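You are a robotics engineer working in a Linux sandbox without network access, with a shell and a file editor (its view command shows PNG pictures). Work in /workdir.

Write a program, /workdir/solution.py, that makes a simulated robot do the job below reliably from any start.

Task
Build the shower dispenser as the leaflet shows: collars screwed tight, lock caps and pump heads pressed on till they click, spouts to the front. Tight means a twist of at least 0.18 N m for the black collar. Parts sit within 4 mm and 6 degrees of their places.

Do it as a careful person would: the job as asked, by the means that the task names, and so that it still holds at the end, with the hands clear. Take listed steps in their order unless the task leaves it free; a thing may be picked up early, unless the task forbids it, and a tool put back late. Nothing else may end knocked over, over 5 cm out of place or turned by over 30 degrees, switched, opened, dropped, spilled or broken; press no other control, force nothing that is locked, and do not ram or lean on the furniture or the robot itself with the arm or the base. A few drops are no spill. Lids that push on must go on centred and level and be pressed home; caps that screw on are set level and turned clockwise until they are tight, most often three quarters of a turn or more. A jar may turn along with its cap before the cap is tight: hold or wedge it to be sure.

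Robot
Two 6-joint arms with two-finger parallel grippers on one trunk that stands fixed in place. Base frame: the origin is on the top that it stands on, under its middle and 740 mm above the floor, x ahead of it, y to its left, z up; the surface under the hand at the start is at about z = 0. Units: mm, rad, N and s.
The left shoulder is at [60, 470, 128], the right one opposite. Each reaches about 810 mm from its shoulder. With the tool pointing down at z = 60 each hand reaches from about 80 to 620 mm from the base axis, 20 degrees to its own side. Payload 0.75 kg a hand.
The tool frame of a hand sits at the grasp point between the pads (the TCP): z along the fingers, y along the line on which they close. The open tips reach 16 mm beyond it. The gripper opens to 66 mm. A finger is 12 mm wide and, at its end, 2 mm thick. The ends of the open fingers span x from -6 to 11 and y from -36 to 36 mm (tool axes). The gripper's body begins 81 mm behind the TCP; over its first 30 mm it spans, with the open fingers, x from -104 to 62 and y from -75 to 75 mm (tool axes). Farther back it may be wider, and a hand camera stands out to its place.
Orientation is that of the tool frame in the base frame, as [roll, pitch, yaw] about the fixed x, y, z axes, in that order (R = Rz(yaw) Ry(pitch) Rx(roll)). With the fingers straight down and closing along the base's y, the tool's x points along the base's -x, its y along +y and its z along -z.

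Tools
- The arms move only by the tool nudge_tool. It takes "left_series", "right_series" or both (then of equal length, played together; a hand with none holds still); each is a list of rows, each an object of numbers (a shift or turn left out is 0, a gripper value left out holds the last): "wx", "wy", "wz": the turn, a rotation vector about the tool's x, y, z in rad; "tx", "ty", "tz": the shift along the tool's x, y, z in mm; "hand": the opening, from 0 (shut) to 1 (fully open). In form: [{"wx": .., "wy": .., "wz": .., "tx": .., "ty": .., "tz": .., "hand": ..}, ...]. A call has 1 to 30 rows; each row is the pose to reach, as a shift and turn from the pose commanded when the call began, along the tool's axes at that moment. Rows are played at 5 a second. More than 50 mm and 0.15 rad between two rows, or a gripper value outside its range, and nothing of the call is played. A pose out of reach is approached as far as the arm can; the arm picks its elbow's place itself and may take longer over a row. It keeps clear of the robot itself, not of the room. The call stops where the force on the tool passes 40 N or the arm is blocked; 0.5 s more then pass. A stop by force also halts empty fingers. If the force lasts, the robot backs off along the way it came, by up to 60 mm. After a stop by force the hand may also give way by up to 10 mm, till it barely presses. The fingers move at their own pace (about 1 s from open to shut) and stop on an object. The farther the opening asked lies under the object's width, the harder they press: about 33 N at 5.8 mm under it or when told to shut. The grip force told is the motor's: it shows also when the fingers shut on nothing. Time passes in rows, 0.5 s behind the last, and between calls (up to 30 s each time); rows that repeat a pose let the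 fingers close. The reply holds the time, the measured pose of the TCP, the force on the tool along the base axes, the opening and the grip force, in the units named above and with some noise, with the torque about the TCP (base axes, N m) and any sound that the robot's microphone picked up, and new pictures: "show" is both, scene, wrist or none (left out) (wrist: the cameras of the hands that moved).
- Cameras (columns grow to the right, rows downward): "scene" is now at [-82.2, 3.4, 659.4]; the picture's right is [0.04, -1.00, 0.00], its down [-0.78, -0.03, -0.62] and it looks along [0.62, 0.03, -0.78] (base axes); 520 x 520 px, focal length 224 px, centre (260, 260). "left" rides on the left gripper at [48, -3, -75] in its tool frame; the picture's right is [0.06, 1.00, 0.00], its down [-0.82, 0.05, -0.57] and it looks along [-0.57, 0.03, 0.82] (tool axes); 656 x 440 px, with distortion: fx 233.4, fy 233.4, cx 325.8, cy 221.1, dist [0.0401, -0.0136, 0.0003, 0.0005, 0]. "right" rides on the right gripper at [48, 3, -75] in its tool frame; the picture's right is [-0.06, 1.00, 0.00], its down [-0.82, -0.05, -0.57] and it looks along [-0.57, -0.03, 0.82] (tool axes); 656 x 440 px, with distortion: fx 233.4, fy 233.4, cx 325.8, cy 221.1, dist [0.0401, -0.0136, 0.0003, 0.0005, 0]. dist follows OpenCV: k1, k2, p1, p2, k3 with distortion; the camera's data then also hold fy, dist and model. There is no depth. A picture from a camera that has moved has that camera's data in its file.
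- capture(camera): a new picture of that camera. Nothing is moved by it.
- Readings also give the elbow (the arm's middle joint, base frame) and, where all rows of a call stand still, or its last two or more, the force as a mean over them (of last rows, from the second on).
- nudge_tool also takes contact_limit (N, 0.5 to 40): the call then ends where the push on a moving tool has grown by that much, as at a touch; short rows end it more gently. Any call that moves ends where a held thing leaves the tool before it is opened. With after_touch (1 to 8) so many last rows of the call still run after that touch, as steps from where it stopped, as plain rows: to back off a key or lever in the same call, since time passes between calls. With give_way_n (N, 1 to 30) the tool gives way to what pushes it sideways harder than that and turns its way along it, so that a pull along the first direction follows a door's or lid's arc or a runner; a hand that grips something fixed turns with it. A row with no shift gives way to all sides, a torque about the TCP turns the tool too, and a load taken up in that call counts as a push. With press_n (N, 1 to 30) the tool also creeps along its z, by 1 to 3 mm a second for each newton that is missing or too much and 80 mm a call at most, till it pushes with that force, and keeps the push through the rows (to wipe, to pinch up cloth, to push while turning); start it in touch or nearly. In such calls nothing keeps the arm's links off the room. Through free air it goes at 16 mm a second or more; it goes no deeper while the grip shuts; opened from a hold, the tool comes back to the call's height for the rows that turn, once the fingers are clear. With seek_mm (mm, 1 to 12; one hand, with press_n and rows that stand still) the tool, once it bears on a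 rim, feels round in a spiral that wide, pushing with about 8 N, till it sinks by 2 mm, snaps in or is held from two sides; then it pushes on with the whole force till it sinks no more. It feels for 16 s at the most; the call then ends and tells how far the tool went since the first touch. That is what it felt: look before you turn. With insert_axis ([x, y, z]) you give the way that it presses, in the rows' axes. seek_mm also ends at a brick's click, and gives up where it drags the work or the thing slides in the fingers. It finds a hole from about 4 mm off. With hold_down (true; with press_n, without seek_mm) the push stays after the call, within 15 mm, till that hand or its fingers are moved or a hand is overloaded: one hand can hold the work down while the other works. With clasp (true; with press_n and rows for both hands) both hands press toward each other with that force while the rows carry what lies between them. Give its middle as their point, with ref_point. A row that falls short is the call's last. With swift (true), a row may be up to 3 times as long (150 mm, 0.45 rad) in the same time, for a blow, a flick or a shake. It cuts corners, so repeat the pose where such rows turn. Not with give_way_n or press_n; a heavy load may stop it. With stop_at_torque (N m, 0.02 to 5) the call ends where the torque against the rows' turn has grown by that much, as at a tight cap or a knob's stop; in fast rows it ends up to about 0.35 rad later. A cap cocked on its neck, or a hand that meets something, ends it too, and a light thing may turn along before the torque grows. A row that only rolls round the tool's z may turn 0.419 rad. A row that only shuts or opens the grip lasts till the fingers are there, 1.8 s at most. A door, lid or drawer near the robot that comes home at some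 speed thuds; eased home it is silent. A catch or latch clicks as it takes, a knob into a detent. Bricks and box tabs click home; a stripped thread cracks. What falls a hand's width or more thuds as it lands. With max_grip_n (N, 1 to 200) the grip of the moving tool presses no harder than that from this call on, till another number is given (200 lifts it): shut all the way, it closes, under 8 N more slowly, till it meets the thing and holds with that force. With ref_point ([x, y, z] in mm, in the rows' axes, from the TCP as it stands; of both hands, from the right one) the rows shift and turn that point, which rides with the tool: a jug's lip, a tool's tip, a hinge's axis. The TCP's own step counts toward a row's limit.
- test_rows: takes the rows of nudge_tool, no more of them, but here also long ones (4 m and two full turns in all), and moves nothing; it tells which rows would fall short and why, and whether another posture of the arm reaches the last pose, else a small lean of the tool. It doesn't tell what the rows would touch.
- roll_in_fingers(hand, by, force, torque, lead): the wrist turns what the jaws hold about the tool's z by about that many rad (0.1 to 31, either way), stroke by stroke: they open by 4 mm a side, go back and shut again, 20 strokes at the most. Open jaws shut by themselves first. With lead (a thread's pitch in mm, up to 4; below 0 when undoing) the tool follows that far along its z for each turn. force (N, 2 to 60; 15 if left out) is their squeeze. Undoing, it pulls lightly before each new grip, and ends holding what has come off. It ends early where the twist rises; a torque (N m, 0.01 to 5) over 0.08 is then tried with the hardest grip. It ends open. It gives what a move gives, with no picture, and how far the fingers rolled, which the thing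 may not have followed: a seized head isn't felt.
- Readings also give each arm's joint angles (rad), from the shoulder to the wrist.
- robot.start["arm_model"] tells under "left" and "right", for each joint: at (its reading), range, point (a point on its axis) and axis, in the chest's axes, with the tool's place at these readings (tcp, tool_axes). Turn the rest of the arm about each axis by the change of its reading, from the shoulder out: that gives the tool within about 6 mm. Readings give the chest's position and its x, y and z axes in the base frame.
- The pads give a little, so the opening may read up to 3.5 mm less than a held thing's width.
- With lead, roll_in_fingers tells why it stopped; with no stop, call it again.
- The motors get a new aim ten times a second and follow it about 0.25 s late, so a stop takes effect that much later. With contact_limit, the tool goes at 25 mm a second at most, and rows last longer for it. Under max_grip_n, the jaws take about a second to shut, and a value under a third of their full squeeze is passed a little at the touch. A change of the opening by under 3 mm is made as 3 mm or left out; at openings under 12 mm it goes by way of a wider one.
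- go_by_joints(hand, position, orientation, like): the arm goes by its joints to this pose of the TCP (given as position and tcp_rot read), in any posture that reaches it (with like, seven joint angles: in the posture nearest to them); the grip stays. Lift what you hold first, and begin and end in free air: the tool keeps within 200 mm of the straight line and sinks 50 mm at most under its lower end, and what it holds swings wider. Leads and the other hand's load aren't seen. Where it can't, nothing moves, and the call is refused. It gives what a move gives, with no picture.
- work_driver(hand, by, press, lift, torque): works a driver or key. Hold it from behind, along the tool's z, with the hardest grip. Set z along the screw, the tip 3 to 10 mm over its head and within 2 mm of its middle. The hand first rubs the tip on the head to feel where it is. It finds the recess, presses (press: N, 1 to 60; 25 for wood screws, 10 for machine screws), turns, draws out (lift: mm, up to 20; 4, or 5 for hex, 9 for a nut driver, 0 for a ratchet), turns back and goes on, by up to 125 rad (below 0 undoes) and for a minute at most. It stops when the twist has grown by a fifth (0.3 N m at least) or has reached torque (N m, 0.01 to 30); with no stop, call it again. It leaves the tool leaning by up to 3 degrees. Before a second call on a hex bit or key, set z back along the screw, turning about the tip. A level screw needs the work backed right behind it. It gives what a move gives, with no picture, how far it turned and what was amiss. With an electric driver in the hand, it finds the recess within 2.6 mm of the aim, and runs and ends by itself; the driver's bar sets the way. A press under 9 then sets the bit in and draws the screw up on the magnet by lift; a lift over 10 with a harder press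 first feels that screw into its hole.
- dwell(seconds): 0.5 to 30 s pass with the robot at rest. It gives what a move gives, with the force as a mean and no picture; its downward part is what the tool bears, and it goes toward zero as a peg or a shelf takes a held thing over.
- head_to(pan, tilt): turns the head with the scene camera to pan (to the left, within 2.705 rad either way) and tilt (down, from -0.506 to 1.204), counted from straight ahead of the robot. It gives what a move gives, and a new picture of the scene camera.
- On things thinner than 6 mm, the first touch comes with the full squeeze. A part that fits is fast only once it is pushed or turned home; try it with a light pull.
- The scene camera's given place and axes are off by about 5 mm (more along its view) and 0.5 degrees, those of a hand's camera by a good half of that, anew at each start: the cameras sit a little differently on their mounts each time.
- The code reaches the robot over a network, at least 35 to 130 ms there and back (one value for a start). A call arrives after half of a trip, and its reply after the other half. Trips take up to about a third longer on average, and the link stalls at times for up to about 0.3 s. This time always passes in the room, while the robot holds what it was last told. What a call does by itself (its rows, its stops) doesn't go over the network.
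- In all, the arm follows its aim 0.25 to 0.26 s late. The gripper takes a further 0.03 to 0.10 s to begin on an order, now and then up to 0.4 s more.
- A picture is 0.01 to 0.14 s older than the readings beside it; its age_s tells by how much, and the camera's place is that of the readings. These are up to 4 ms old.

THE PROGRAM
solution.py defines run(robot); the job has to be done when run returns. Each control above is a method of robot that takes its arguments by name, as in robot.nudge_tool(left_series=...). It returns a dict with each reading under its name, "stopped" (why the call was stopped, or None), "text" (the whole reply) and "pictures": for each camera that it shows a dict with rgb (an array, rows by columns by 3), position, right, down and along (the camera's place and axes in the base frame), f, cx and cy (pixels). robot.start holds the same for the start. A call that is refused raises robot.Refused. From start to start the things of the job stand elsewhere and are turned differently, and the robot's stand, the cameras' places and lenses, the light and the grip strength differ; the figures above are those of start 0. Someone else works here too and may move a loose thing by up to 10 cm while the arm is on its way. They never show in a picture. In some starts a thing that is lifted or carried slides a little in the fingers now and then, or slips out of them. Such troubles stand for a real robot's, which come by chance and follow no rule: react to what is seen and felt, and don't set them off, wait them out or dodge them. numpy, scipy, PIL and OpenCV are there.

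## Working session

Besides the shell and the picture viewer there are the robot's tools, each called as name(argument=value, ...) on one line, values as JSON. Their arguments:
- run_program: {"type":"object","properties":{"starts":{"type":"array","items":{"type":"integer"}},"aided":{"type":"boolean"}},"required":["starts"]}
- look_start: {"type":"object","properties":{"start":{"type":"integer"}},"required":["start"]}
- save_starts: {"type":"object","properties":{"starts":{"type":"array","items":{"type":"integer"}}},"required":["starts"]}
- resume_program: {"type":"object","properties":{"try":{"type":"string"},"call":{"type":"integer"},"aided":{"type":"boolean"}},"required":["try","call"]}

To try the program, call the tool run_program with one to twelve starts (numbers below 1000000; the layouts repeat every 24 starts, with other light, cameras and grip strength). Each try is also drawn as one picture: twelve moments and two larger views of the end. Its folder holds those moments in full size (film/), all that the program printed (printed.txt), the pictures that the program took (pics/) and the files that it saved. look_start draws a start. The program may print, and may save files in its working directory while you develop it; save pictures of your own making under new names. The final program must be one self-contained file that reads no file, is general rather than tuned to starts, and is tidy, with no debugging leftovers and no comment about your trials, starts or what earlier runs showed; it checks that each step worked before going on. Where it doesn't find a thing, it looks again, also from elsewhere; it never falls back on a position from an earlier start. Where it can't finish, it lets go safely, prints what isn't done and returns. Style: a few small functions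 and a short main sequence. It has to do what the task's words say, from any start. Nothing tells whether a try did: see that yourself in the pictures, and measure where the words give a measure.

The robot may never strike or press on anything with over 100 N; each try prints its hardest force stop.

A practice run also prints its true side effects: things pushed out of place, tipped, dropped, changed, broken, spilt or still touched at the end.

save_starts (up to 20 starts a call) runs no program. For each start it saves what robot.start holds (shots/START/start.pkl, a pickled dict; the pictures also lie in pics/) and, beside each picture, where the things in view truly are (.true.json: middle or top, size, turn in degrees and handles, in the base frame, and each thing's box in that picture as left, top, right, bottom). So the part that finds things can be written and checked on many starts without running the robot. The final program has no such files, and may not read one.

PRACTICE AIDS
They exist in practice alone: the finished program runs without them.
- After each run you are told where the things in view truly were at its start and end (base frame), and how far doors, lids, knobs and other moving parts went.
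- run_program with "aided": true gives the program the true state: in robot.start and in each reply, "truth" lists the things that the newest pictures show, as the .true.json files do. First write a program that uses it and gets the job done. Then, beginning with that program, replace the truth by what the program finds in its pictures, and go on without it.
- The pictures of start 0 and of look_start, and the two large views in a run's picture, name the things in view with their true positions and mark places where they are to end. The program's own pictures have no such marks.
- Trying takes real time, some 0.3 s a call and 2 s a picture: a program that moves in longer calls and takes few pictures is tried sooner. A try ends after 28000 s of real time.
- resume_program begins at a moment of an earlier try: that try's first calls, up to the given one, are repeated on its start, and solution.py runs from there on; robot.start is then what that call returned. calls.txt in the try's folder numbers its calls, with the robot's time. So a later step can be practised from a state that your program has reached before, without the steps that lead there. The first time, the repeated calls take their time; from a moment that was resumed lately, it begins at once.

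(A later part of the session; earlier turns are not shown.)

View /workdir/v/a.png

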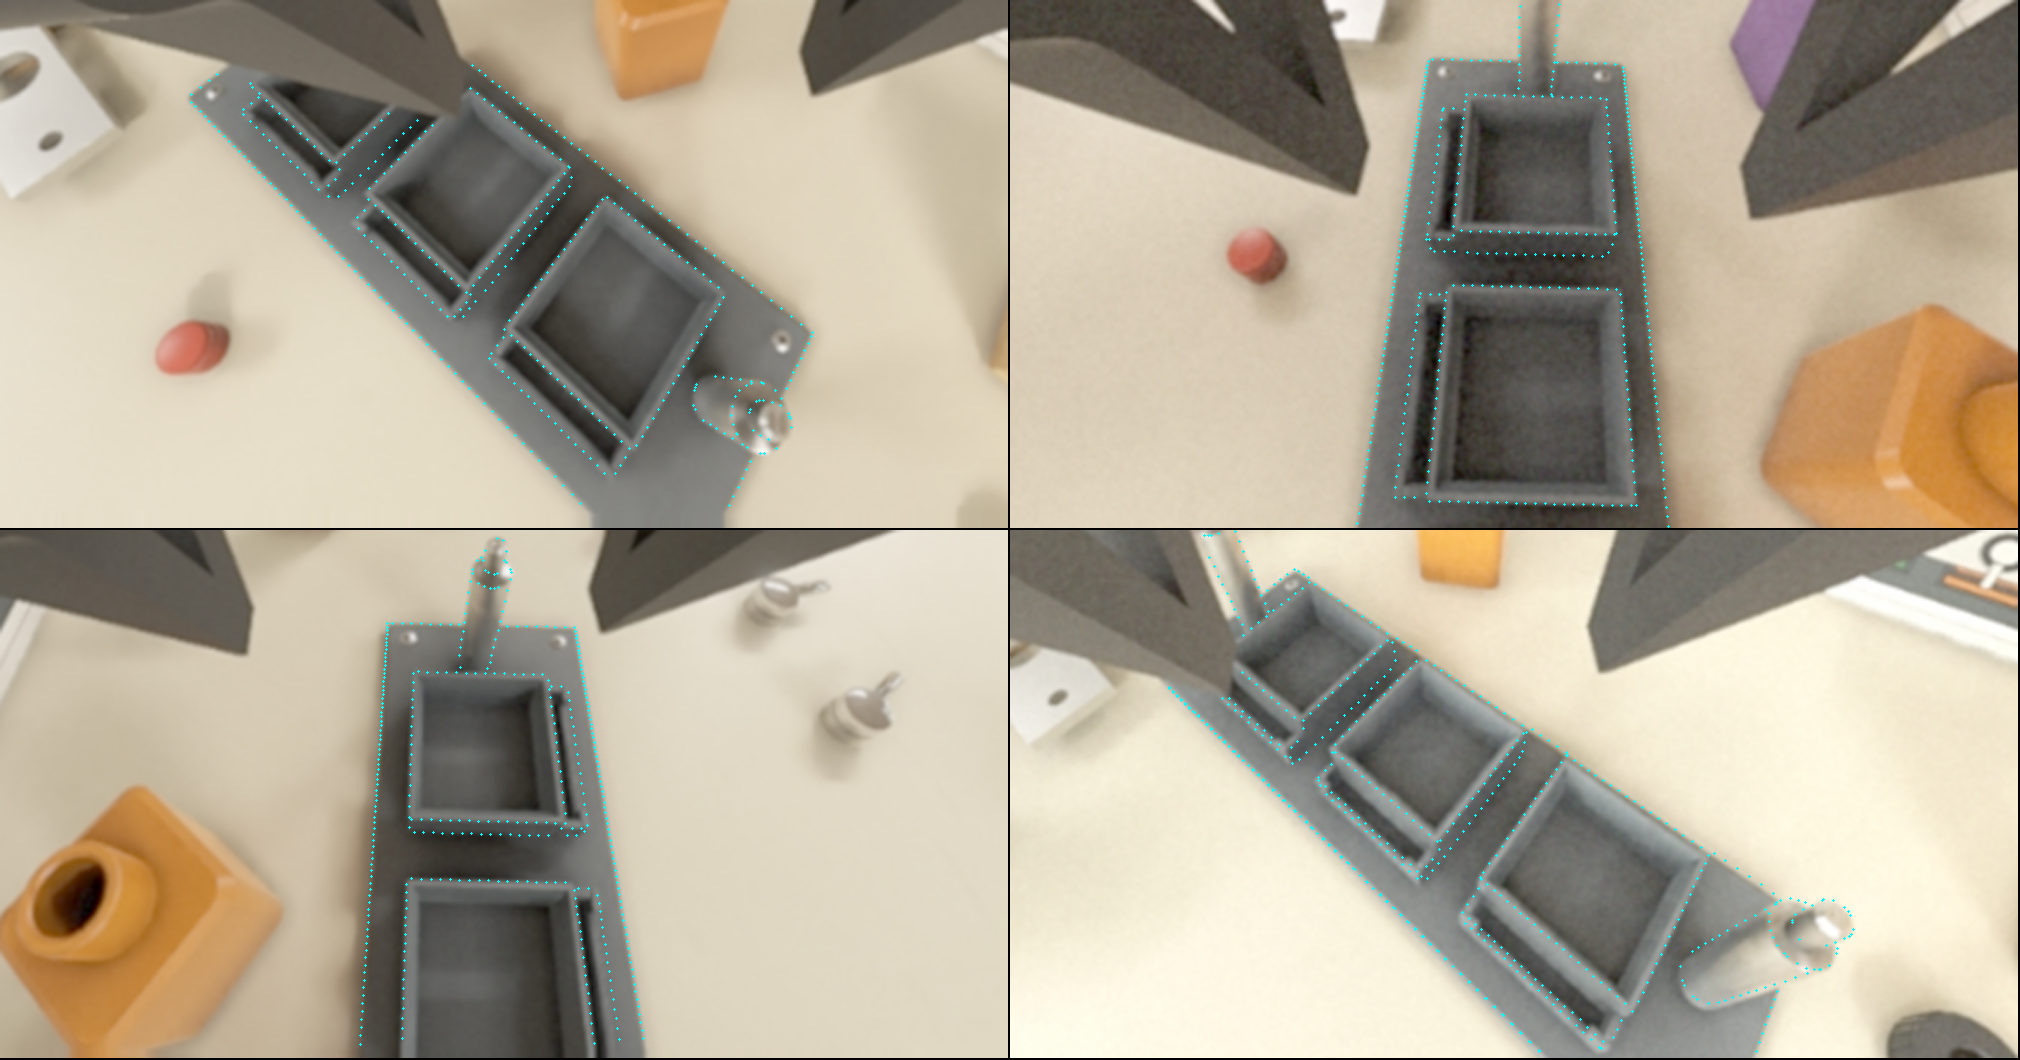

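```bash
cd /workdir && ls && wc -l src/*.py && cat src/a_geom.py src/b_vision.py
```

```text
baseV.pkl
baseV2.pkl
baseV3.pkl
bm.py
body.py
build.py
calG.pkl
cam.py
crop.py
dims.py
dv.py
ev.py
fingG.pkl
fingV.pkl
kin.py
lib0.py
mont.py
pics
runs
shots
show.py
solution.py
src
start0
t1.py
t10.py
t11.py
t12.py
t13.py
t14.py
t15.py
t16.py
t2.py
t3.py
t4.py
t5.py
t6.py
t7.py
t8.py
t9.py
tab.py
v
x1.py
z.py
  129 src/a_geom.py
  136 src/b_vision.py
  227 src/c_arm.py
   10 src/d_parts.py
   48 src/z_hooks.py
  550 total
"""Builds the shower dispenser: finds each part, fits its outline in the hand cameras, and sets it in place.

Lengths are in mm and angles in rad. A pose is a 4 x 4 matrix in the robot's base frame.
"""
import copy
import itertools

import cv2
import numpy as np
from numpy.linalg import inv, norm
from scipy.optimize import least_squares
from scipy.spatial import ConvexHull
from scipy.spatial.transform import Rotation


class Trouble(Exception):
    """A step that did not work out."""


# ---------------------------------------------------------------- geometry

def frame(shift=(0, 0, 0), turn=(0, 0, 0)):
    pose = np.eye(4)
    pose[:3, :3] = cv2.Rodrigues(np.array(turn, float))[0]
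    pose[:3, 3] = shift
    return pose


def upright(x, y, z=0.0, yaw=0.0):
    return frame((x, y, z), (0, 0, yaw))


def raised(pose, height):
    return upright(0, 0, height) @ pose


def twist(pose):
    """The shift and the rotation vector of a pose."""
    return np.r_[pose[:3, 3], Rotation.from_matrix(pose[:3, :3]).as_rotvec()]


def gap(pose, goal):
    """The shift and the turn, along the base axes, that lead from a pose to the goal."""
    return np.r_[goal[:3, 3] - pose[:3, 3], twist(goal @ inv(pose))[3:]]


def shifted(pose, step):
    moved = frame(turn=step[3:]) @ pose
    moved[:3, 3] = pose[:3, 3] + step[:3]
    return moved


def yaw_of(pose):
    return np.arctan2(pose[1, 0] - pose[0, 1], pose[0, 0] + pose[1, 1])


def lean_of(pose):
    return np.arccos(np.clip(pose[2, 2], -1, 1))


def wrap(angle, period=2 * np.pi):
    return (angle + period / 2) % period - period / 2


def apply(pose, points):
    return np.asarray(points, float) @ pose[:3, :3].T + pose[:3, 3]


class Solid:
    """A convex body: corners, face planes, and edges with the normals of the two faces that meet in each."""

    def __init__(self, points):
        self.points = np.array(points, float)
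        hull = ConvexHull(self.points)
        self.planes = np.unique(hull.equations.round(5), axis=0)
        normals = hull.equations[:, :3]
        rows = np.array([(face[k - 1], face[k - 2], i, j) for i, face in enumerate(hull.simplices)
                         for k, j in enumerate(hull.neighbors[i]) if i < j and normals[i] @ normals[j] < 0.9999])
        self.edges, self.normals = rows[:, :2], normals[rows[:, 2:]]

    def moved(self, pose):
        other = copy.copy(self)
        other.points = apply(pose, self.points)
        other.normals = self.normals @ pose[:3, :3].T
        other.planes = self.planes @ inv(pose)
        return other

    def distance(self, points):
        return (points @ self.planes[:, :3].T + self.planes[:, 3]).max(-1)

    def hides(self, eye, points, margin=0.7):
        if not len(self.planes):
            return np.zeros(len(points), bool)
        rate = (points - eye) @ self.planes[:, :3].T + 1e-9
        meets = (margin - self.planes[:, 3] - self.planes[:, :3] @ eye) / rate
        return np.where(rate < 0, meets, 0).max(1) < np.where(rate > 0, meets, 1).min(1).clip(max=1)


class Wire(Solid):
    """Lines that show from above, such as the rim of a hole; they hide nothing."""

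    def __init__(self, points, closed=True):
        self.points = np.array(points, float)
        count = len(self.points)
        self.edges = np.array([(i, (i + 1) % count) for i in range(count - (not closed))])
        self.normals = np.tile([[0.0, 0, 1], [0, 0, -1]], (len(self.edges), 1, 1))
        self.planes = np.zeros((0, 4))


def circle(radius, z, x=0.0, y=0.0):
    return [(x + radius * np.cos(a), y + radius * np.sin(a), z) for a in np.arange(28) * np.pi / 14]


def square(half, z, y=0.0, bevel=0.0):
    corners = [(half, half - bevel), (half - bevel, half)] if bevel else [(half, half)]
    return [tuple(apply(upright(0, y, z, k * np.pi / 2), (*c, 0))) for k in range(4) for c in corners]


def lathe(*profile, y=0.0):
    """A round solid from (radius, height) pairs."""
    return Solid([p for radius, z in profile for p in circle(radius, z, y=y)])


def block(x, y, z):
    return Solid(list(itertools.product(x, y, z)))


def placed(solids, pose):
    return [solid.moved(pose) for solid in solids]


# ---------------------------------------------------------------- outlines in pictures

class View:
    """A picture, freed of distortion, with its camera's pose and the solids that stand in front of everything."""

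    def __init__(self, picture, pose=None, hiders=()):
        self.focal, self.centre = picture["f"], np.array([picture["cx"], picture["cy"]])
        lens = np.array([[self.focal, 0, self.centre[0]], [0, self.focal, self.centre[1]], [0, 0, 1]])
        rgb = np.asarray(picture["rgb"], np.float32)
        self.size = np.array(rgb.shape[1::-1])
        maps = cv2.initUndistortRectifyMap(lens, np.array(picture.get("dist", [0] * 5), float), None, lens,
                                           rgb.shape[1::-1], cv2.CV_32FC1)
        self.rgb = cv2.GaussianBlur(cv2.remap(rgb, *maps, cv2.INTER_CUBIC, borderMode=cv2.BORDER_REPLICATE), (0, 0), 0.6)
        self.grain = 0.6 + np.median(norm(self.rgb[2:] - self.rgb[:-2], axis=2))
        if pose is None:
            axes = Rotation.from_matrix(np.array([picture[k] for k in ("right", "down", "along")]).T)
            pose = frame(picture["position"], axes.as_rotvec())
        self.pose, self.hiders, self._ridges = pose, list(hiders), None

    def project(self, points):
        seen = apply(inv(self.pose), points)
        return seen[..., :2] / np.maximum(seen[..., 2:], 1.0) * self.focal + self.centre

    def on_level(self, pixels, z):
        """Where the rays through these pixels meet the level plane at height z."""
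        flat = (np.asarray(pixels, float) - self.centre) / self.focal
        rays = np.concatenate([flat, np.ones_like(flat[..., :1])], -1) @ self.pose[:3, :3].T
        return self.pose[:3, 3] + rays * (z - self.pose[2, 3]) / np.minimum(rays[..., 2:], -1e-3)

    def inside(self, pixels, border=8):
        return ((pixels > border) & (pixels < self.size - border)).all(-1)

    def ridges(self):
        """For each of eight directions, how clearly each pixel lies on an edge that faces that way."""
        if self._ridges is None:
            dx, dy = (cv2.Sobel(self.rgb, cv2.CV_32F, *d, scale=0.25) for d in ((1, 0), (0, 1)))
            slopes = [norm(np.float32(np.cos(a)) * dx + np.float32(np.sin(a)) * dy, axis=2) for a in np.arange(8) * np.pi / 8]
            self._ridges = np.array([cv2.GaussianBlur((s - slopes[k - 4]).clip(0) / (s + np.float32(5 * self.grain)), (0, 0), 1.2)
                                     for k, s in enumerate(slopes)])
        return self._ridges


def outline(view, solids, hiders, spacing=3.0):
    """Points along the edges of the solids that the view shows, and the edges' directions."""
    eye, found = view.pose[:3, 3], []
    for k, solid in enumerate(solids):
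        a, b = solid.points[solid.edges.T]
        facing = ((eye - a)[:, None] * solid.normals).sum(2) > 0
        sharp = (solid.normals[:, 0] * solid.normals[:, 1]).sum(1) < 0.5
        shown = (facing[:, 0] != facing[:, 1]) | (facing.all(1) & sharp)
        lengths = np.minimum(norm(view.project(a) - view.project(b), axis=1), 900) * shown
        ends = np.cumsum(lengths)
        marks = np.arange(spacing / 2, ends[-1], spacing)
        i = np.searchsorted(ends, marks)
        share = (ends[i] - marks) / lengths[i]
        found.append(np.c_[a[i] + share[:, None] * (b - a)[i], (b - a)[i], np.full(len(i), k)])
    found = np.vstack(found)
    found = found[view.inside(view.project(found[:, :3])) & (apply(inv(view.pose), found[:, :3])[:, 2] > 15)]
    for k, solid in enumerate([*solids, *hiders, *view.hiders]):
        found = found[(found[:, 6] == k) | ~solid.hides(eye, found[:, :3])]
    return found[:, :3], found[:, 3:6] / norm(found[:, 3:6], axis=1, keepdims=True)


def linearise(view, points, directions, pivot):
    """Pixels and edge normals of the points, and how the pixels move as the pivot shifts and turns."""
    pixels = view.project(points)
    along = view.project(points + 0.01 * directions) - pixels
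    normals = along[:, ::-1] * (1, -1) / (norm(along, axis=1, keepdims=True) + 1e-12)
    rates = [(view.project(apply(pivot @ frame(d[:3], d[3:]) @ inv(pivot), points)) - pixels) * 1e4 for d in 1e-4 * np.eye(6)]
    return pixels, normals, np.stack(rates, -1)


def nearest_edges(view, pixels, normals, reach):
    """How far along each normal the clearest nearby edge lies, and its weight from 0 to 1."""
    steps = np.arange(-reach - 1.5, reach + 1.6, 0.5)
    profile = 0
    for aside in (-1, 0, 1):
        line = pixels[:, None] + steps[:, None] * normals[:, None] + aside * (normals[:, ::-1] * (1, -1))[:, None]
        profile += cv2.remap(view.rgb, line.astype(np.float32), None, cv2.INTER_LINEAR, borderMode=cv2.BORDER_REPLICATE) / 3
    slope, steps = norm(profile[:, 3:] - profile[:, :-3], axis=2), steps[1:-2] + 0.25
    before, here, after = slope[:, :-2], slope[:, 1:-1], slope[:, 2:]
    clear = (here / (here + 6 * view.grain)) * (here >= before) * (here > after) * (here > 1.5 * view.grain)
    pick = np.arange(len(pixels)), np.argmax(clear * np.exp(-0.5 * (steps[1:-1] / reach) ** 2), 1)
    bend = np.minimum(before[pick] - 2 * here[pick] + after[pick], -1e-6)
    return steps[1:-1][pick[1]] + 0.25 * np.clip((before[pick] - after[pick]) / bend, -1, 1), clear[pick]


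def coarse_search(view, pixels, normals, rates, spread):
    """The step within about twice the spread that lays the most of the outline on edges."""
    few = slice(None, None, 1 + len(pixels) // 200)
    pixels, rates = pixels[few], rates[few]
    facing = np.round(np.arctan2(normals[few, 1], normals[few, 0]) * 8 / np.pi).astype(int) % 8
    dice = np.random.default_rng(0)
    fine = np.minimum(spread / 2, 2 / (np.sqrt((rates ** 2).sum(1).mean(0)) + 1e-9))
    steps = dice.uniform(-2, 2, (int(np.clip(np.prod(2 * spread / fine) / 10, 400, 20000)), 6)) * spread
    for scale in (1.0, 0.5, 0.25, 0):
        at = np.rint(pixels + (steps @ rates.reshape(-1, 6).T).reshape(len(steps), -1, 2)).astype(int).clip(0, view.size - 1)
        scores = view.ridges()[facing, at[..., 1], at[..., 0]].mean(1) - 0.003 * ((steps / spread) ** 2).sum(1)
        best = steps[np.argsort(-scores)[:20]]
        steps = np.vstack([best, np.repeat(best, 30, 0) + dice.normal(size=(600, 6)) * fine * scale])
    return best[0]


class Fit:
    """Lays solids over a view. They may shift and turn about the pivot's axes by about the given spread.

    move carries them to where they are seen; match is the share of their outline that lies on edges there.
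    """

    def __init__(self, view, solids, pivot, spread, hiders=(), search=True):
        spread = np.array(spread, float)
        self.step, self.move, self.match, self.count = np.zeros(6), np.eye(4), 0.0, 0
        self.covariance = np.diag(spread ** 2)
        for reach in [0] * search + [3, 2, 1.5, 1.5]:
            points, directions = outline(view, placed(solids, self.move), hiders)
            if len(points) < 12:
                self.match = 0.0
                return
            pixels, normals, rates = linearise(view, points, directions, pivot @ frame(self.step[:3]))
            if reach:
                self.refine(*nearest_edges(view, pixels, normals, reach), (normals[..., None] * rates).sum(1), spread, reach / 3)
            else:
                self.step = coarse_search(view, pixels, normals, rates, spread)
            self.move = pivot @ frame(self.step[:3], self.step[3:]) @ inv(pivot)

    def refine(self, offsets, clear, rates, spread, scale):
        change = np.zeros(6)
        for _ in range(5):
            misses = offsets - rates @ change
            weighted = rates.T * clear / (1 + (misses / scale) ** 2) / (2 * scale) ** 2
            self.covariance = inv(weighted @ rates + np.diag(spread ** -2))
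            change = self.covariance @ (weighted @ offsets - self.step / spread ** 2)
        self.step = self.step + change
        self.match, self.count = float(np.mean((np.abs(misses) < 0.8) & (clear > 0.25))), len(offsets)
```

```bash
cd /workdir && cat src/c_arm.py src/d_parts.py src/z_hooks.py
```

```text
# ---------------------------------------------------------------- arms

OPEN = 66.0
REACH = 596.0
STIFFNESS = np.array([43, 265, 227, 10, 37, 10]) * 1000.0
MOUNTS = {"left": frame((47.7, -3.1, -75.3), (-0.4902, -0.4616, 1.4601)),
          "right": frame((47.7, 3.1, -75.3), (-0.4691, -0.4982, 1.5746))}
FINGER = [(-1.1, 0, 16), (8.6, 0, 16), (8.6, 2, 16), (-1.1, 2, 16), (18.6, 24.3, -34.6), (-31, 8, -62), (-31, 30, -62),
          (0, 30, -66), (19, 5.5, -34.6)]
KNUCKLE = [(x, y, z) for y in (7, 27) for x, z in ((24.5, -44), (26, -64), (-20, -64), (17, -33))]
FINGER_LINES = [[(-2.1, 0.3, 13.3), (-21.1, 5.6, -37.9)], [(0.8, 0, 16), (6.6, 0, 16)], [(9.1, 3.1, 13.5), (16.6, 19.8, -24.5)]]


def both_fingers(points, width):
    return [(np.array(points) + (0, width / 2, 0)) * (1, side, 1) for side in (1, -1)]


def pointing(point, heading, tilt=0.0):
    """A tool pose with the fingers down, swung toward the heading by the tilt; the camera is on the near side."""
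    return upright(*point, heading) @ frame(turn=(0, np.pi - tilt, 0))


class Arm:
    """One arm. Its joints are: swing, shoulder, elbow, forearm roll, wrist bend and tool roll.

    The readings are off by joint offsets and a shift, which are learnt from pictures of the dispenser's base.
    """

    def __init__(self, robot, side):
        self.robot, self.side = robot, side
        model = robot.start["arm_model"][side]
        chest = np.eye(4)
        chest[:3] = np.c_[np.transpose(robot.start["chest axes"]), robot.start["chest position"]]
        shoulder, elbow, wrist, tcp = np.array([*(model["point"][k] for k in (1, 3, 5)), model["tcp"]])
        self.root = chest @ frame(shoulder)
        self.shoulder = self.root[:3, 3]
        self.links = norm(elbow - shoulder), norm(wrist - elbow), norm(tcp - wrist)
        self.errors, self.sightings, self.mount = np.zeros(9), [], MOUNTS[side]
        self.way, self.trim = np.zeros(6), np.zeros((2, 6))
        tool = frame(tcp, Rotation.from_matrix(np.transpose(model["tool_axes"])).as_rotvec())
        joints = self.unchain(chest @ tool)
        self.signs = np.sign((np.delete(model["axis"], 2, 0) @ chest[:3, :3].T * self.chain(joints)[1][3:].T).sum(1))
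        self.zeros = joints - self.signs * np.delete(model["at"], 2)
        self.read(robot.start)
        self.aim, self.lost = self.joints, True

    def chain(self, joints):
        """The tool's pose at these joint angles, and its rate of change with each."""
        pose, axes, points = self.root, [], []
        for angle, axis, length in zip(joints, (2, 1, 1, 2, 1, 2), (0, *self.links[:2], 0, self.links[2], 0)):
            axes.append(pose[:3, axis])
            points.append(pose[:3, 3])
            pose = pose @ frame(turn=angle * np.eye(3)[axis]) @ frame((0, 0, length))
        return pose, np.c_[np.cross(axes, pose[:3, 3] - np.array(points)), axes].T

    def unchain(self, pose):
        upper, fore, hand = self.links
        pose = inv(self.root) @ pose
        x, y, z = apply(pose, (0, 0, -hand))
        elbow = np.arccos(np.clip((x * x + y * y + z * z - upper ** 2 - fore ** 2) / (2 * upper * fore), -1, 1))
        shoulder = np.arctan2(np.hypot(x, y), z) - np.arctan2(fore * np.sin(elbow), upper + fore * np.cos(elbow))
        swing = np.arctan2(y, x)
        r = inv(upright(0, 0, 0, swing) @ frame(turn=(0, shoulder + elbow, 0))) @ pose
        return np.array([swing, shoulder, elbow, np.arctan2(r[1, 2], r[0, 2]), lean_of(r), np.arctan2(r[2, 1], -r[2, 0])])

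    def pose_at(self, joints, errors):
        return frame(errors[6:]) @ self.chain(joints + errors[:6])[0]

    def joints_for(self, pose):
        return self.unchain(frame(-self.errors[6:]) @ pose) - self.errors[:6]

    @property
    def pose(self):
        return self.pose_at(self.joints, self.errors)

    def span(self, pose):
        """How far the wrist is from the shoulder at this tool pose."""
        return norm(apply(pose, (0, 0, -self.links[2])) - self.shoulder - self.errors[6:])

    def within_reach(self, pose):
        """The pose, with the tool leant outward as far as the arm needs to get there."""
        axis = np.cross(pose[:3, 3] - self.shoulder, (0, 0, 1))
        for _ in range(200):
            if self.span(pose) <= REACH:
                return pose
            pose = shifted(pose, np.r_[0, 0, 0, 0.005 * axis / norm(axis)])
        raise Trouble(f"the {self.side} arm cannot reach that far")

    def read(self, reply):
        """Takes in a reply. The joint readings are coarse, so they are refined with the pose reading."""
        joints = self.zeros + self.signs * np.delete(reply[self.side + "_joint angles"], 2)
        pose, rates = self.chain(joints)
        told = frame(reply[self.side + "_position"], Rotation.from_euler("xyz", reply[self.side + "_tcp_rot"]).as_rotvec())
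        weighted = rates.T * np.repeat([1e-4, 1.0], 3)
        self.joints = joints + np.linalg.solve(weighted @ rates + np.eye(6), weighted @ gap(pose, told))
        self.width, self.reply = reply[self.side + "_width"], reply

    def lag(self, joints, way):
        """How far the command has to lead each joint against friction and sag, as it moves the given way."""
        lever = -self.chain(joints)[1][2] / 1000
        ahead = np.array([2.8, 9.6 - 27.7 * lever[1] + 33.3 * lever[4], 1.3, 2.9, 2.1, 3.0]) / 1000 + self.trim[0]
        behind = np.array([-2.8, 3.7 - 102 * lever[1] + 66.5 * lever[4], -13.5, -2.9, -4.4 - 19.5 * lever[4], -3.0]) / 1000 + self.trim[1]
        return (ahead * (1 + way) + behind * (1 - way)) / 2

    def rows(self, aims):
        """Rows that lead through the commanded joint angles, each within the limits of a step."""
        path, last = [], self.aim
        for aim in aims:
            step = gap(self.chain(last)[0], self.chain(aim)[0])
            count = int(max(norm(step[:3]) / 42, norm(step[3:]) / 0.13)) + 1
            path += [last + (aim - last) * (k + 1) / count for k in range(count)]
            last = aim
        return path

    def play(self, aims, opening=None, **limits):
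        """Sends commanded joint angles to the arm; tells whether it got through them all."""
        path = self.rows(aims)
        for first in range(0, len(path), 30):
            origin, part = inv(self.chain(self.aim)[0]), path[first:first + 30]
            series = [dict(zip(("tx", "ty", "tz", "wx", "wy", "wz"), twist(origin @ self.chain(aim)[0]).tolist())) for aim in part]
            for row in series if opening is not None else ():
                row["hand"] = min(1.0, opening / OPEN)
            self.read(self.robot.nudge_tool(**{self.side + "_series": series}, **limits))
            self.aim = part[-1]
            if self.reply["stopped"] or "out of reach" in self.reply["text"]:
                self.aim, self.lost = self.joints, True
                return False
        return True

    def follow(self, path, push=0.0, free=True, **options):
        """Goes through joint angles, bearing down with the push (N). In free air the lag's trim is learnt."""
        last, aims, self.way = self.joints, [], np.zeros(6)
        for joints in path:
            self.way = np.clip(self.way + (joints - last) / 0.0015, -1, 1)
            aims.append(joints + self.lag(joints, self.way) - push * self.chain(joints)[1][2] / STIFFNESS)
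            last = joints
        done = self.play(aims, **options)
        if done and free and not self.lost:
            driven = np.array([self.way == 1, self.way == -1])
            self.trim += driven * (0.4 * np.clip(last - self.joints, -0.005, 0.005) - 0.25 * self.trim)
        return done

    def path_to(self, goal, pace):
        """Joint angles along a smooth way to the goal, at most pace mm apart, easing in and out."""
        start, goal = self.pose, self.within_reach(goal)
        ends = np.array([self.joints, self.joints_for(goal)])
        offsets = np.array([start[:3, 3], goal[:3, 3]]) - self.shoulder
        polar = np.c_[np.hypot(*offsets.T[:2]), np.arctan2(offsets[:, 1], offsets[:, 0]), offsets[:, 2]]
        length = max(norm(offsets[1] - offsets[0]) / pace, np.abs(ends[1] - ends[0])[3:].max() / 0.13)
        path = []
        for time in np.linspace(0, 1, int(1.5 * length) + 4)[1:]:
            share = time * time * (3 - 2 * time)
            pose = self.pose_at((1 - share, share) @ ends, self.errors)
            radius, azimuth, z = (1 - share, share) @ polar
            pose[:3, 3] = self.shoulder + (radius * np.cos(azimuth), radius * np.sin(azimuth), z)
            path.append(self.joints_for(self.within_reach(pose)))
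        return path

    def move(self, goal, pace=35.0, **options):
        return self.follow(self.path_to(goal, pace), **options)

    def go(self, goal, pace=35.0, **options):
        """A move through free air."""
        if not self.move(goal, pace, **options):
            raise Trouble(f"the {self.side} arm was stopped: {self.reply['stopped']}")

    def settle(self, goal, point=(0, 0, 0), within=0.5, turn=0.01, tries=4):
        """Brings a point of the tool to where the goal has it; the light wrist joints take the finest steps."""
        goal = self.within_reach(goal)
        for _ in range(tries):
            miss = gap(self.pose @ frame(point), goal @ frame(point))
            if norm(miss[:2]) < within and abs(miss[2]) < 3 * within and norm(miss[3:]) < turn:
                return
            step = self.joints_for(goal) - self.joints
            if np.abs(step).max() < 0.03:
                pose, rates = self.chain(self.joints + self.errors[:6])
                rates[:3] += np.cross(rates[3:].T, pose[:3, :3] @ point).T
                weights = np.array([1, 1, 0.33, *[within / turn] * 3])
                used = (np.abs(step) > 0.0035) | (np.arange(6) > 2)
                step = np.linalg.lstsq(weights[:, None] * rates * used, weights * miss, rcond=None)[0]
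            self.follow([self.joints + share * step for share in (0.5, 0.85, 1)])

    def regain(self):
        """Tells the arm its command afresh, in free air, after a call that left it unknown."""
        if self.lost:
            aim = self.joints + self.lag(self.joints, self.way)
            pose = self.chain(aim)[0]
            self.read(self.robot.go_by_joints(hand=self.side, position=pose[:3, 3].tolist(), like=self.reply[self.side + "_joint angles"],
                                              orientation=Rotation.from_matrix(pose[:3, :3]).as_euler("xyz").tolist()))
            self.aim, self.lost = aim, False

    def grip(self, opening):
        self.play([self.aim], opening)

    def look(self):
        self.play([self.aim], show="wrist")
        fingers = [Solid(points) for piece in (FINGER, KNUCKLE) for points in both_fingers(piece, self.width)]
        return View(self.reply["pictures"][self.side], self.pose @ self.mount, placed(fingers, self.pose))

    def find_mount(self, views):
        """Fixes the camera's place on the hand from the open fingers' edges in these views."""
        lines = [Wire(points, closed=False) for line in FINGER_LINES for points in both_fingers(line, self.width)]
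        steps = []
        for view in map(copy.copy, views):
            view.pose, view.hiders = MOUNTS[self.side], []
            fit = Fit(view, lines, view.pose, (4, 4, 4, 0.003, 0.003, 0.003))
            steps += [fit.step] * (fit.match > 0.6)
        step = np.median(steps or [np.zeros(6)], axis=0)
        self.mount = MOUNTS[self.side] @ inv(frame(step[:3], step[3:]))

    def learn(self, view, fit, pivot):
        """Refines the joint offsets with a view in which the base was fitted about the pivot."""
        noise = fit.covariance + np.diag(np.array([0.6, 0.6, 0.6, 0.003, 0.003, 0.003]) ** 2)
        self.sightings.append((self.joints, inv(pivot) @ fit.move @ pivot, inv(pivot) @ view.pose, pivot, inv(np.linalg.cholesky(noise))))
        self.calibrate()

    def calibrate(self):
        spread = np.array([0.04, 0.03, 0.03, 0.03, 0.04, 0.04, 12, 12, 5])

        def misses(errors):
            seen = [weights @ twist(inv(pivot) @ self.pose_at(joints, errors) @ self.mount @ inv(camera) @ move)
                    for joints, move, camera, pivot, weights in self.sightings[-24:]]
            return np.r_[np.ravel(seen), errors / spread]

        self.errors = least_squares(misses, self.errors, loss="soft_l1", x_scale=spread).x


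# ---------------------------------------------------------------- the parts' shapes

POCKETS = {"green": 80.0, "orange": 0.0, "purple": -80.0}
POSTS = (128.0, -128.0)
BASE = [block((-54.1, 44.9), (-150, 150), (0, 5)),
        *(block((-30.3, 30.3), (y - 30.3, y + 30.3), (4, 32)) for y in POCKETS.values()),
        *(block((-41.3, -30), (y - 30.3, y + 30.3), (4, 20)) for y in POCKETS.values()),
        *(lathe((7.8, 4), (7.8, 88.7), y=y) for y in POSTS), *(lathe((3.9, 88), (3.9, 103), (2, 105.5), y=y) for y in POSTS)]


# ================= DEV HOOKS
import pickle, traceback, time as _time, sys as _sys
np.set_printoptions(precision=2, suppress=True, linewidth=220)
DEV = dict(calls=[], fits=[], moves=[], notes=[])
_LOGF = open("dev.txt", "w")
def dlog(*a):
    t = DEV["calls"][-1][2].get("time",0) if DEV["calls"] else 0
    print("[%d %.0f]" % (len(DEV["calls"]), t), *a, file=_LOGF, flush=True)
class Proxy:
    def __init__(s, r): s.r = r; s.start = r.start; s.Refused = r.Refused; DEV["start"] = s.strip(r.start, 0)
    def strip(s, rep, n):
        for c, p in rep.get("pictures", {}).items(): p["file"] = "%03d_%s" % (n, c)
        out = dict(rep); out["pictures"] = {c: {k: v for k, v in p.items() if k != "rgb"} for c, p in rep.get("pictures", {}).items()}
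        return out
    def __getattr__(s, name):
        def call(**kw):
            rep = getattr(s.r, name)(**kw)
            DEV["calls"].append((name, kw, s.strip(rep, len(DEV["calls"]) + 1)))
            if rep.get("stopped"): dlog("STOP", name, rep["stopped"][:150])
            for k in rep:
                if "sound" in k or "heard" in k or "reach" in k or "microphone" in k: dlog("KEY", k, rep[k])
            return rep
        return call
_vi = View.__init__
def _vinit(self, picture, *a, **k):
    _vi(self, picture, *a, **k); self.file = picture.get("file")
View.__init__ = _vinit
def _raw(solids): return [(type(s).__name__, s.points.astype(np.float32), len(s.edges) == len(s.points)) for s in solids]
_fi = Fit.__init__
def _finit(self, view, solids, pivot, spread, hiders=(), *a, **k):
    _fi(self, view, solids, pivot, spread, hiders, *a, **k)
    f = _sys._getframe(1); who = f.f_code.co_name + "<" + f.f_back.f_code.co_name
    DEV["fits"].append(dict(who=who, file=view.file, pose=view.pose, solids=_raw(solids), hiders=_raw([*hiders, *view.hiders]), pivot=pivot, spread=spread, move=self.move, match=self.match, step=self.step))
    dlog("   fit", len(DEV["fits"]) - 1, who, view.file, self.step * [1, 1, 1, 57.3, 57.3, 57.3], "m %.2f n %d" % (self.match, self.count))
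Fit.__init__ = _finit
_af = Arm.follow
def _follow(self, path, push=0.0, free=True, **o):
    q0, trim = self.joints, self.trim.copy(); done = _af(self, path, push, free, **o)
    DEV["moves"].append(dict(n=len(DEV["calls"]), side=self.side, who=_sys._getframe(1).f_code.co_name, q0=q0, want=path[-1], q=self.joints, aim=self.aim, way=self.way, trim=trim, push=push, free=free, done=done, lost=self.lost, rows=len(path), errors=self.errors))
    return done
Arm.follow = _follow
_run = run
def run(robot):
    try: _run(Proxy(robot))
    except BaseException: dlog(traceback.format_exc()); print(traceback.format_exc()[-300:])
    finally: pickle.dump(DEV, open("dev.pkl", "wb"))
```

```bash
cd /workdir && cat dv.py dims.py x1.py build.py; cat t16.py
```

```text
# dev helpers
import sys,glob,pickle,json,time,os
for f in sorted(glob.glob('/workdir/src/[a-y]_*.py')): exec(compile(open(f).read(),f,'exec'))
np.set_printoptions(precision=2,suppress=True,linewidth=200)
def pic(f):
    d=json.load(open(f+'.json')); d['rgb']=cv2.imread(f+'.png')[...,::-1]; return d
def overlay(view,solids,hiders=(),scale=1,gamma=.7,crop=None,text='',flip=True,spacing=3.):
    im=(255*(view.rgb.clip(0,255)/255)**gamma).astype(np.uint8)[...,::-1]
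    uv=view.project(outline(view,solids,hiders,spacing)[0]) if len(solids) else np.zeros((0,2))
    o=np.zeros(2)
    if crop is not None:
        c=(uv.min(0)+uv.max(0))/2 if len(uv) else view.size/2; h=np.array(crop)
        o=np.clip(c-h/2,0,view.size-h).astype(int); im=im[o[1]:o[1]+h[1],o[0]:o[0]+h[0]]
    im=cv2.resize(im,None,fx=scale,fy=scale,interpolation=cv2.INTER_CUBIC)
    for u in (uv-o+.5)*scale-.5: cv2.circle(im,tuple(np.rint(u).astype(int).tolist()),int(scale>=2),(255,255,0),-1)
    if flip: im=im[::-1,::-1].copy()
    cv2.putText(im,text,(4,14),0,.45,(0,0,255),1)
    return im
def sheet(ims,cols,name='a'):
    H=max(i.shape[0] for i in ims);W=max(i.shape[1] for i in ims)
    ims=[cv2.copyMakeBorder(i,0,H-i.shape[0]+2,0,W-i.shape[1]+2,cv2.BORDER_CONSTANT) for i in ims]
    while len(ims)%cols: ims.append(ims[0]*0)
    cv2.imwrite(f'/workdir/v/{name}.png',np.vstack([np.hstack(ims[i:i+cols]) for i in range(0,len(ims),cols)]))
class Fake:
    def __init__(s,start): s.start=start
    def nudge_tool(s,**k): return s.rep
class Run:
    def __init__(s,name):
        s.dir=glob.glob(f'/workdir/runs/{name}')[0]; s.D=pickle.load(open(s.dir+'/dev.pkl','rb')); s.P={}; s.rep={}
        for c in('left','right','scene'):
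            fs=sorted(glob.glob(f'{s.dir}/pics/*_{c}.png'),key=lambda f:int(os.path.basename(f).split('_')[0]))
            rs=[r for r in [s.D['start']]+[x[2] for x in s.D['calls']] if c in r['pictures']]
            if len(fs)!=len(rs): print('count differs',c,len(fs),len(rs))
            for f,r in zip(fs,rs): s.P[r['pictures'][c]['file']]=(f,r['pictures'][c]); s.rep[r['pictures'][c]['file']]=r
    def picture(s,file): f,d=s.P[file]; return dict(d,rgb=cv2.imread(f)[...,::-1])
    def reply(s,file): return dict(s.rep[file],pictures={file.split('_')[1]:s.picture(file)})
    def fit(s,i):
        f=s.D['fits'][i]; mk=lambda L:[Solid(p) if t=='Solid' else Wire(p,c) for t,p,c in L]
        return View(s.picture(f['file']),f['pose'],mk(f['hiders'])),mk(f['solids']),f
    def show(s,i,**k):
        v,S,f=s.fit(i); return overlay(v,placed(S,f['move']),text='%d %s m%.2f'%(i,f['file'],f['match']),flip='scene' not in f['file'],**k)
from dv import *
def sample(view,solids,hiders):
    """outline points as (solid, a, b, t)"""
    X,Dr=outline(view,solids,hiders,2.0); A=np.vstack([s.points[s.edges[:,0]] for s in solids]);Bp=np.vstack([s.points[s.edges[:,1]] for s in solids])
    off=np.cumsum([0]+[len(s.points) for s in solids]);E=np.vstack([s.edges+o for s,o in zip(solids,off)])
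    d=Bp-A;t=(((X[:,None]-A)*d).sum(2)/(d*d).sum(1)).clip(0,1);e=norm(A+t[...,None]*d-X[:,None],axis=2).argmin(1)
    return X,Dr,E[e],t[np.arange(len(X)),e]
def fitdims(make,par,items,psig=2.,vsig=(.6,.6,.6,.003,.003,.003),osig=(3,3,1,1e-4,1e-4,.05),reaches=(3,2,2,1.5,1.5),fixed=()):
    """items: list of (view,objid,pose). returns par, per-item pose"""
    names=list(par);x0=np.array([par[k] for k in names],float);n=len(x0);ids=sorted({i for _,i,_ in items})
    sig=np.r_[[1e-4 if k in fixed else psig for k in names],np.tile(osig,len(ids)),np.tile(vsig,len(items))];x=np.zeros(len(sig))
    pts=lambda p:np.vstack([s.points for s in make(type('o',(),dict(zip(names,p))))])
    def poses(x):
        out=[]
        for k,(v,i,T) in enumerate(items):
            d=x[n+6*ids.index(i):][:6]+x[n+6*len(ids)+6*k:][:6];out.append(T@frame(d[:3],d[3:]))
        return out
    for reach in reaches:
        p=x0+x[:n];S=make(type('o',(),dict(zip(names,p))));P0=pts(p);dP=[(pts(p+.01*e)-P0)*100 for e in np.eye(n)];Js=[];O=[];C=[]
        for k,((v,i,_),T) in enumerate(zip(items,poses(x))):
            X,Dr,E,t=sample(v,placed(S,T),[])
            if len(X)<5: continue
            px,nr,rt=linearise(v,X,Dr,T);o,c=nearest_edges(v,px,nr,reach);r6=(nr[...,None]*rt).sum(1)
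            Jm=np.zeros((len(X),len(x)));Jm[:,n+6*ids.index(i):][:,:6]=r6;Jm[:,n+6*len(ids)+6*k:][:,:6]=r6
            for j in range(n): Jm[:,j]=((dP[j][E[:,0]]*(1-t[:,None])+dP[j][E[:,1]]*t[:,None])*r6[:,:3]).sum(1)
            Js.append(Jm);O.append(o);C.append(c)
        Jm=np.vstack(Js);o=np.concatenate(O);c=np.concatenate(C);d=np.zeros(len(x));sc=reach/3
        for _ in range(6):
            r=o-Jm@d;W=Jm.T*c/(1+(r/sc)**2)/(2*sc)**2;cov=inv(W@Jm+np.diag(sig**-2.));d=cov@(W@o-x/sig**2)
        x=x+d
    print(' '.join('%s=%.2f(%.2f)'%(k,a,b) for k,a,b in zip(names,x0+x[:n],np.sqrt(np.diag(cov)))),'match %.2f'%np.mean((abs(r)<.8)&(c>.25)))
    return make(type('o',(),dict(zip(names,x0+x[:n])))),poses(x),x[n:n+6*len(ids)].reshape(-1,6),x[n+6*len(ids):].reshape(-1,6)
def run(robot):
    T={}
    for t in robot.start["truth"]["things"] if isinstance(robot.start["truth"],dict) else robot.start["truth"]:
        T.setdefault(t["name"],[]).append(np.array(t["centre"],float))
    pump=max(T["dip tube pump"],key=lambda p:p[1]); B=upright(pump[0]-93,pump[1]+244); S=placed(BASE,B); DEV["B"]=B
    arms=[Arm(robot,s) for s in("left","right")]
    park=lambda A: pointing(A.shoulder+(260,np.sign(A.shoulder[1])*40,130),np.sign(A.shoulder[1])*0.15)
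    for A in arms: A.regain(); A.go(park(A))
    for pan in(-0.6,0.6,0): robot.head_to(pan=pan,tilt=1.0)
    for A in arms:
        rad=np.arctan2(*(B[:3,3]-A.shoulder)[1::-1]); V=[]
        for sw,tilt,back,z in((0,25,150,200),(40,15,110,190),(-35,40,200,190),(0,5,60,185),(70,20,120,185),(0,45,260,230)):
            h=rad-np.sign(rad)*np.radians(sw); p=B[:3,3]+(-back*np.cos(h),-back*np.sin(h),z)
            A.go(pointing(p,h,np.radians(tilt))); V.append((A.look(),A.joints))
        A.find_mount([v for v,q in V]); dlog("mount",twist(inv(MOUNTS[A.side])@A.mount))
        for v,q in V:
            old=v.pose; v.pose=A.pose_at(q,A.errors)@A.mount; v.hiders=placed(v.hiders,A.pose_at(q,A.errors)@MOUNTS[A.side]@inv(old))
            piv=frame(A.pose_at(q,A.errors)[:3,3]); f=Fit(v,S,piv,(8,8,8,.05,.05,.05) if not A.sightings else (5,5,5,.02,.02,.02))
            keep=A.joints; A.joints=q
            if f.match>.6: A.learn(v,f,piv)
            A.joints=keep
        dlog("errors",A.errors*([1000]*6+[1]*3)); DEV[A.side]=(A.errors,A.mount)
        def near(name): return min([p for n in T if name in n for p in T[n]],key=lambda p:abs(norm((p-A.shoulder)[:2])-380))
        for name,z in((("bottle",135),("plate",65),("bar",60)) if A.side=="left" else (("pump"+"",165),("collar",50),("head",50))):
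            p=near("tube pump" if name=="pump" else name); rad=np.arctan2(*(p-A.shoulder)[1::-1]); side=np.sign(A.shoulder[1])
            A.go(pointing((p[0],p[1],200),rad))
            for sw,tilt,dz,back in ((-70,0,0,0),(0,0,0,0),(0,30,0,25),(0,0,40,0)) if name in("bottle","pump","bar","plate") else ((-70,0,0,0),(0,0,0,0),(-140,0,0,0),(0,0,40,0)):
                h=rad+np.radians(sw)*(1 if A.side=="right" else 1); G=pointing((p[0]-back*np.cos(h),p[1]-back*np.sin(h),z+dz),h,np.radians(tilt))
                if name=="collar" and sw==0: G=pointing((p[0],p[1],z+dz),h-0.9)
                A.go(G); e0=gap(A.pose,G); n=len(DEV["calls"]); A.settle(G); dlog(name,e0*[1,1,1,57,57,57],gap(A.pose,G)*[1,1,1,57,57,57],len(DEV["calls"])-n)
                v=A.look(); DEV["notes"].append(dict(name=name,p=p,file=v.file,pose=v.pose,tool=A.pose,width=A.width,q=A.joints,side=A.side))
            A.go(raised(A.pose,200-A.pose[2,3]))
        A.go(park(A))
# build.py [extra.py|-] [nohooks]
import sys,glob
s=''.join(open(f).read() for f in sorted(glob.glob('/workdir/src/[a-y]_*.py')))
if len(sys.argv)>1 and sys.argv[1]!='-': s+='\n\n'+open(sys.argv[1]).read()
if len(sys.argv)<3: s+=open('/workdir/src/z_hooks.py').read()
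compile(s,'solution.py','exec'); open('/workdir/solution.py','w').write(s); print(len(s.splitlines()),'lines')
from dims import *
G=pickle.load(open('calG.pkl','rb'));items=[]
for A,Q,B in G:
    for o in Q:
        v=o['view'];items.append((v,0,v.pose@inv(o['cam'])@B))
def make(g):
    Y=(g.pitch,0,-g.pitch)
    return [block((g.xf,g.xb),(-g.hy,g.hy),(0,g.T)),*(block((-g.pd,g.pd),(y-g.pw,y+g.pw),(4,g.pz)) for y in Y),
      *(block((g.sx,-30),(y-g.sw,y+g.sw),(4,g.sz)) for y in Y),
      *(lathe((g.pr,4),(g.pr,g.shz),y=y).moved(frame((g.px,0,0))) for y in (g.py,-g.py)),*(lathe((g.r,88),(g.r,g.z1),(g.r2,g.z2),y=y).moved(frame((g.px,0,0))) for y in (g.py,-g.py))]
par=dict(pitch=80,xf=-54.1,xb=44.9,hy=150,T=5,pd=30.3,pw=30.3,pz=32,sx=-41.3,sw=30.3,sz=20,pr=7.8,shz=88.7,py=128,px=0,r=3.9,z1=103,r2=2,z2=105.5)
S,P,o,d=fitdims(make,par,items,vsig=(2,2,2,.01,.01,.01),osig=(1e-3,)*6,fixed=('pitch',))
print(d.mean(0),d.std(0))
sheet([overlay(items[i][0],placed(S,P[i]),scale=2.4,gamma=.5,crop=(420,220),spacing=4) for i in(6,21,9,64)],2)
```

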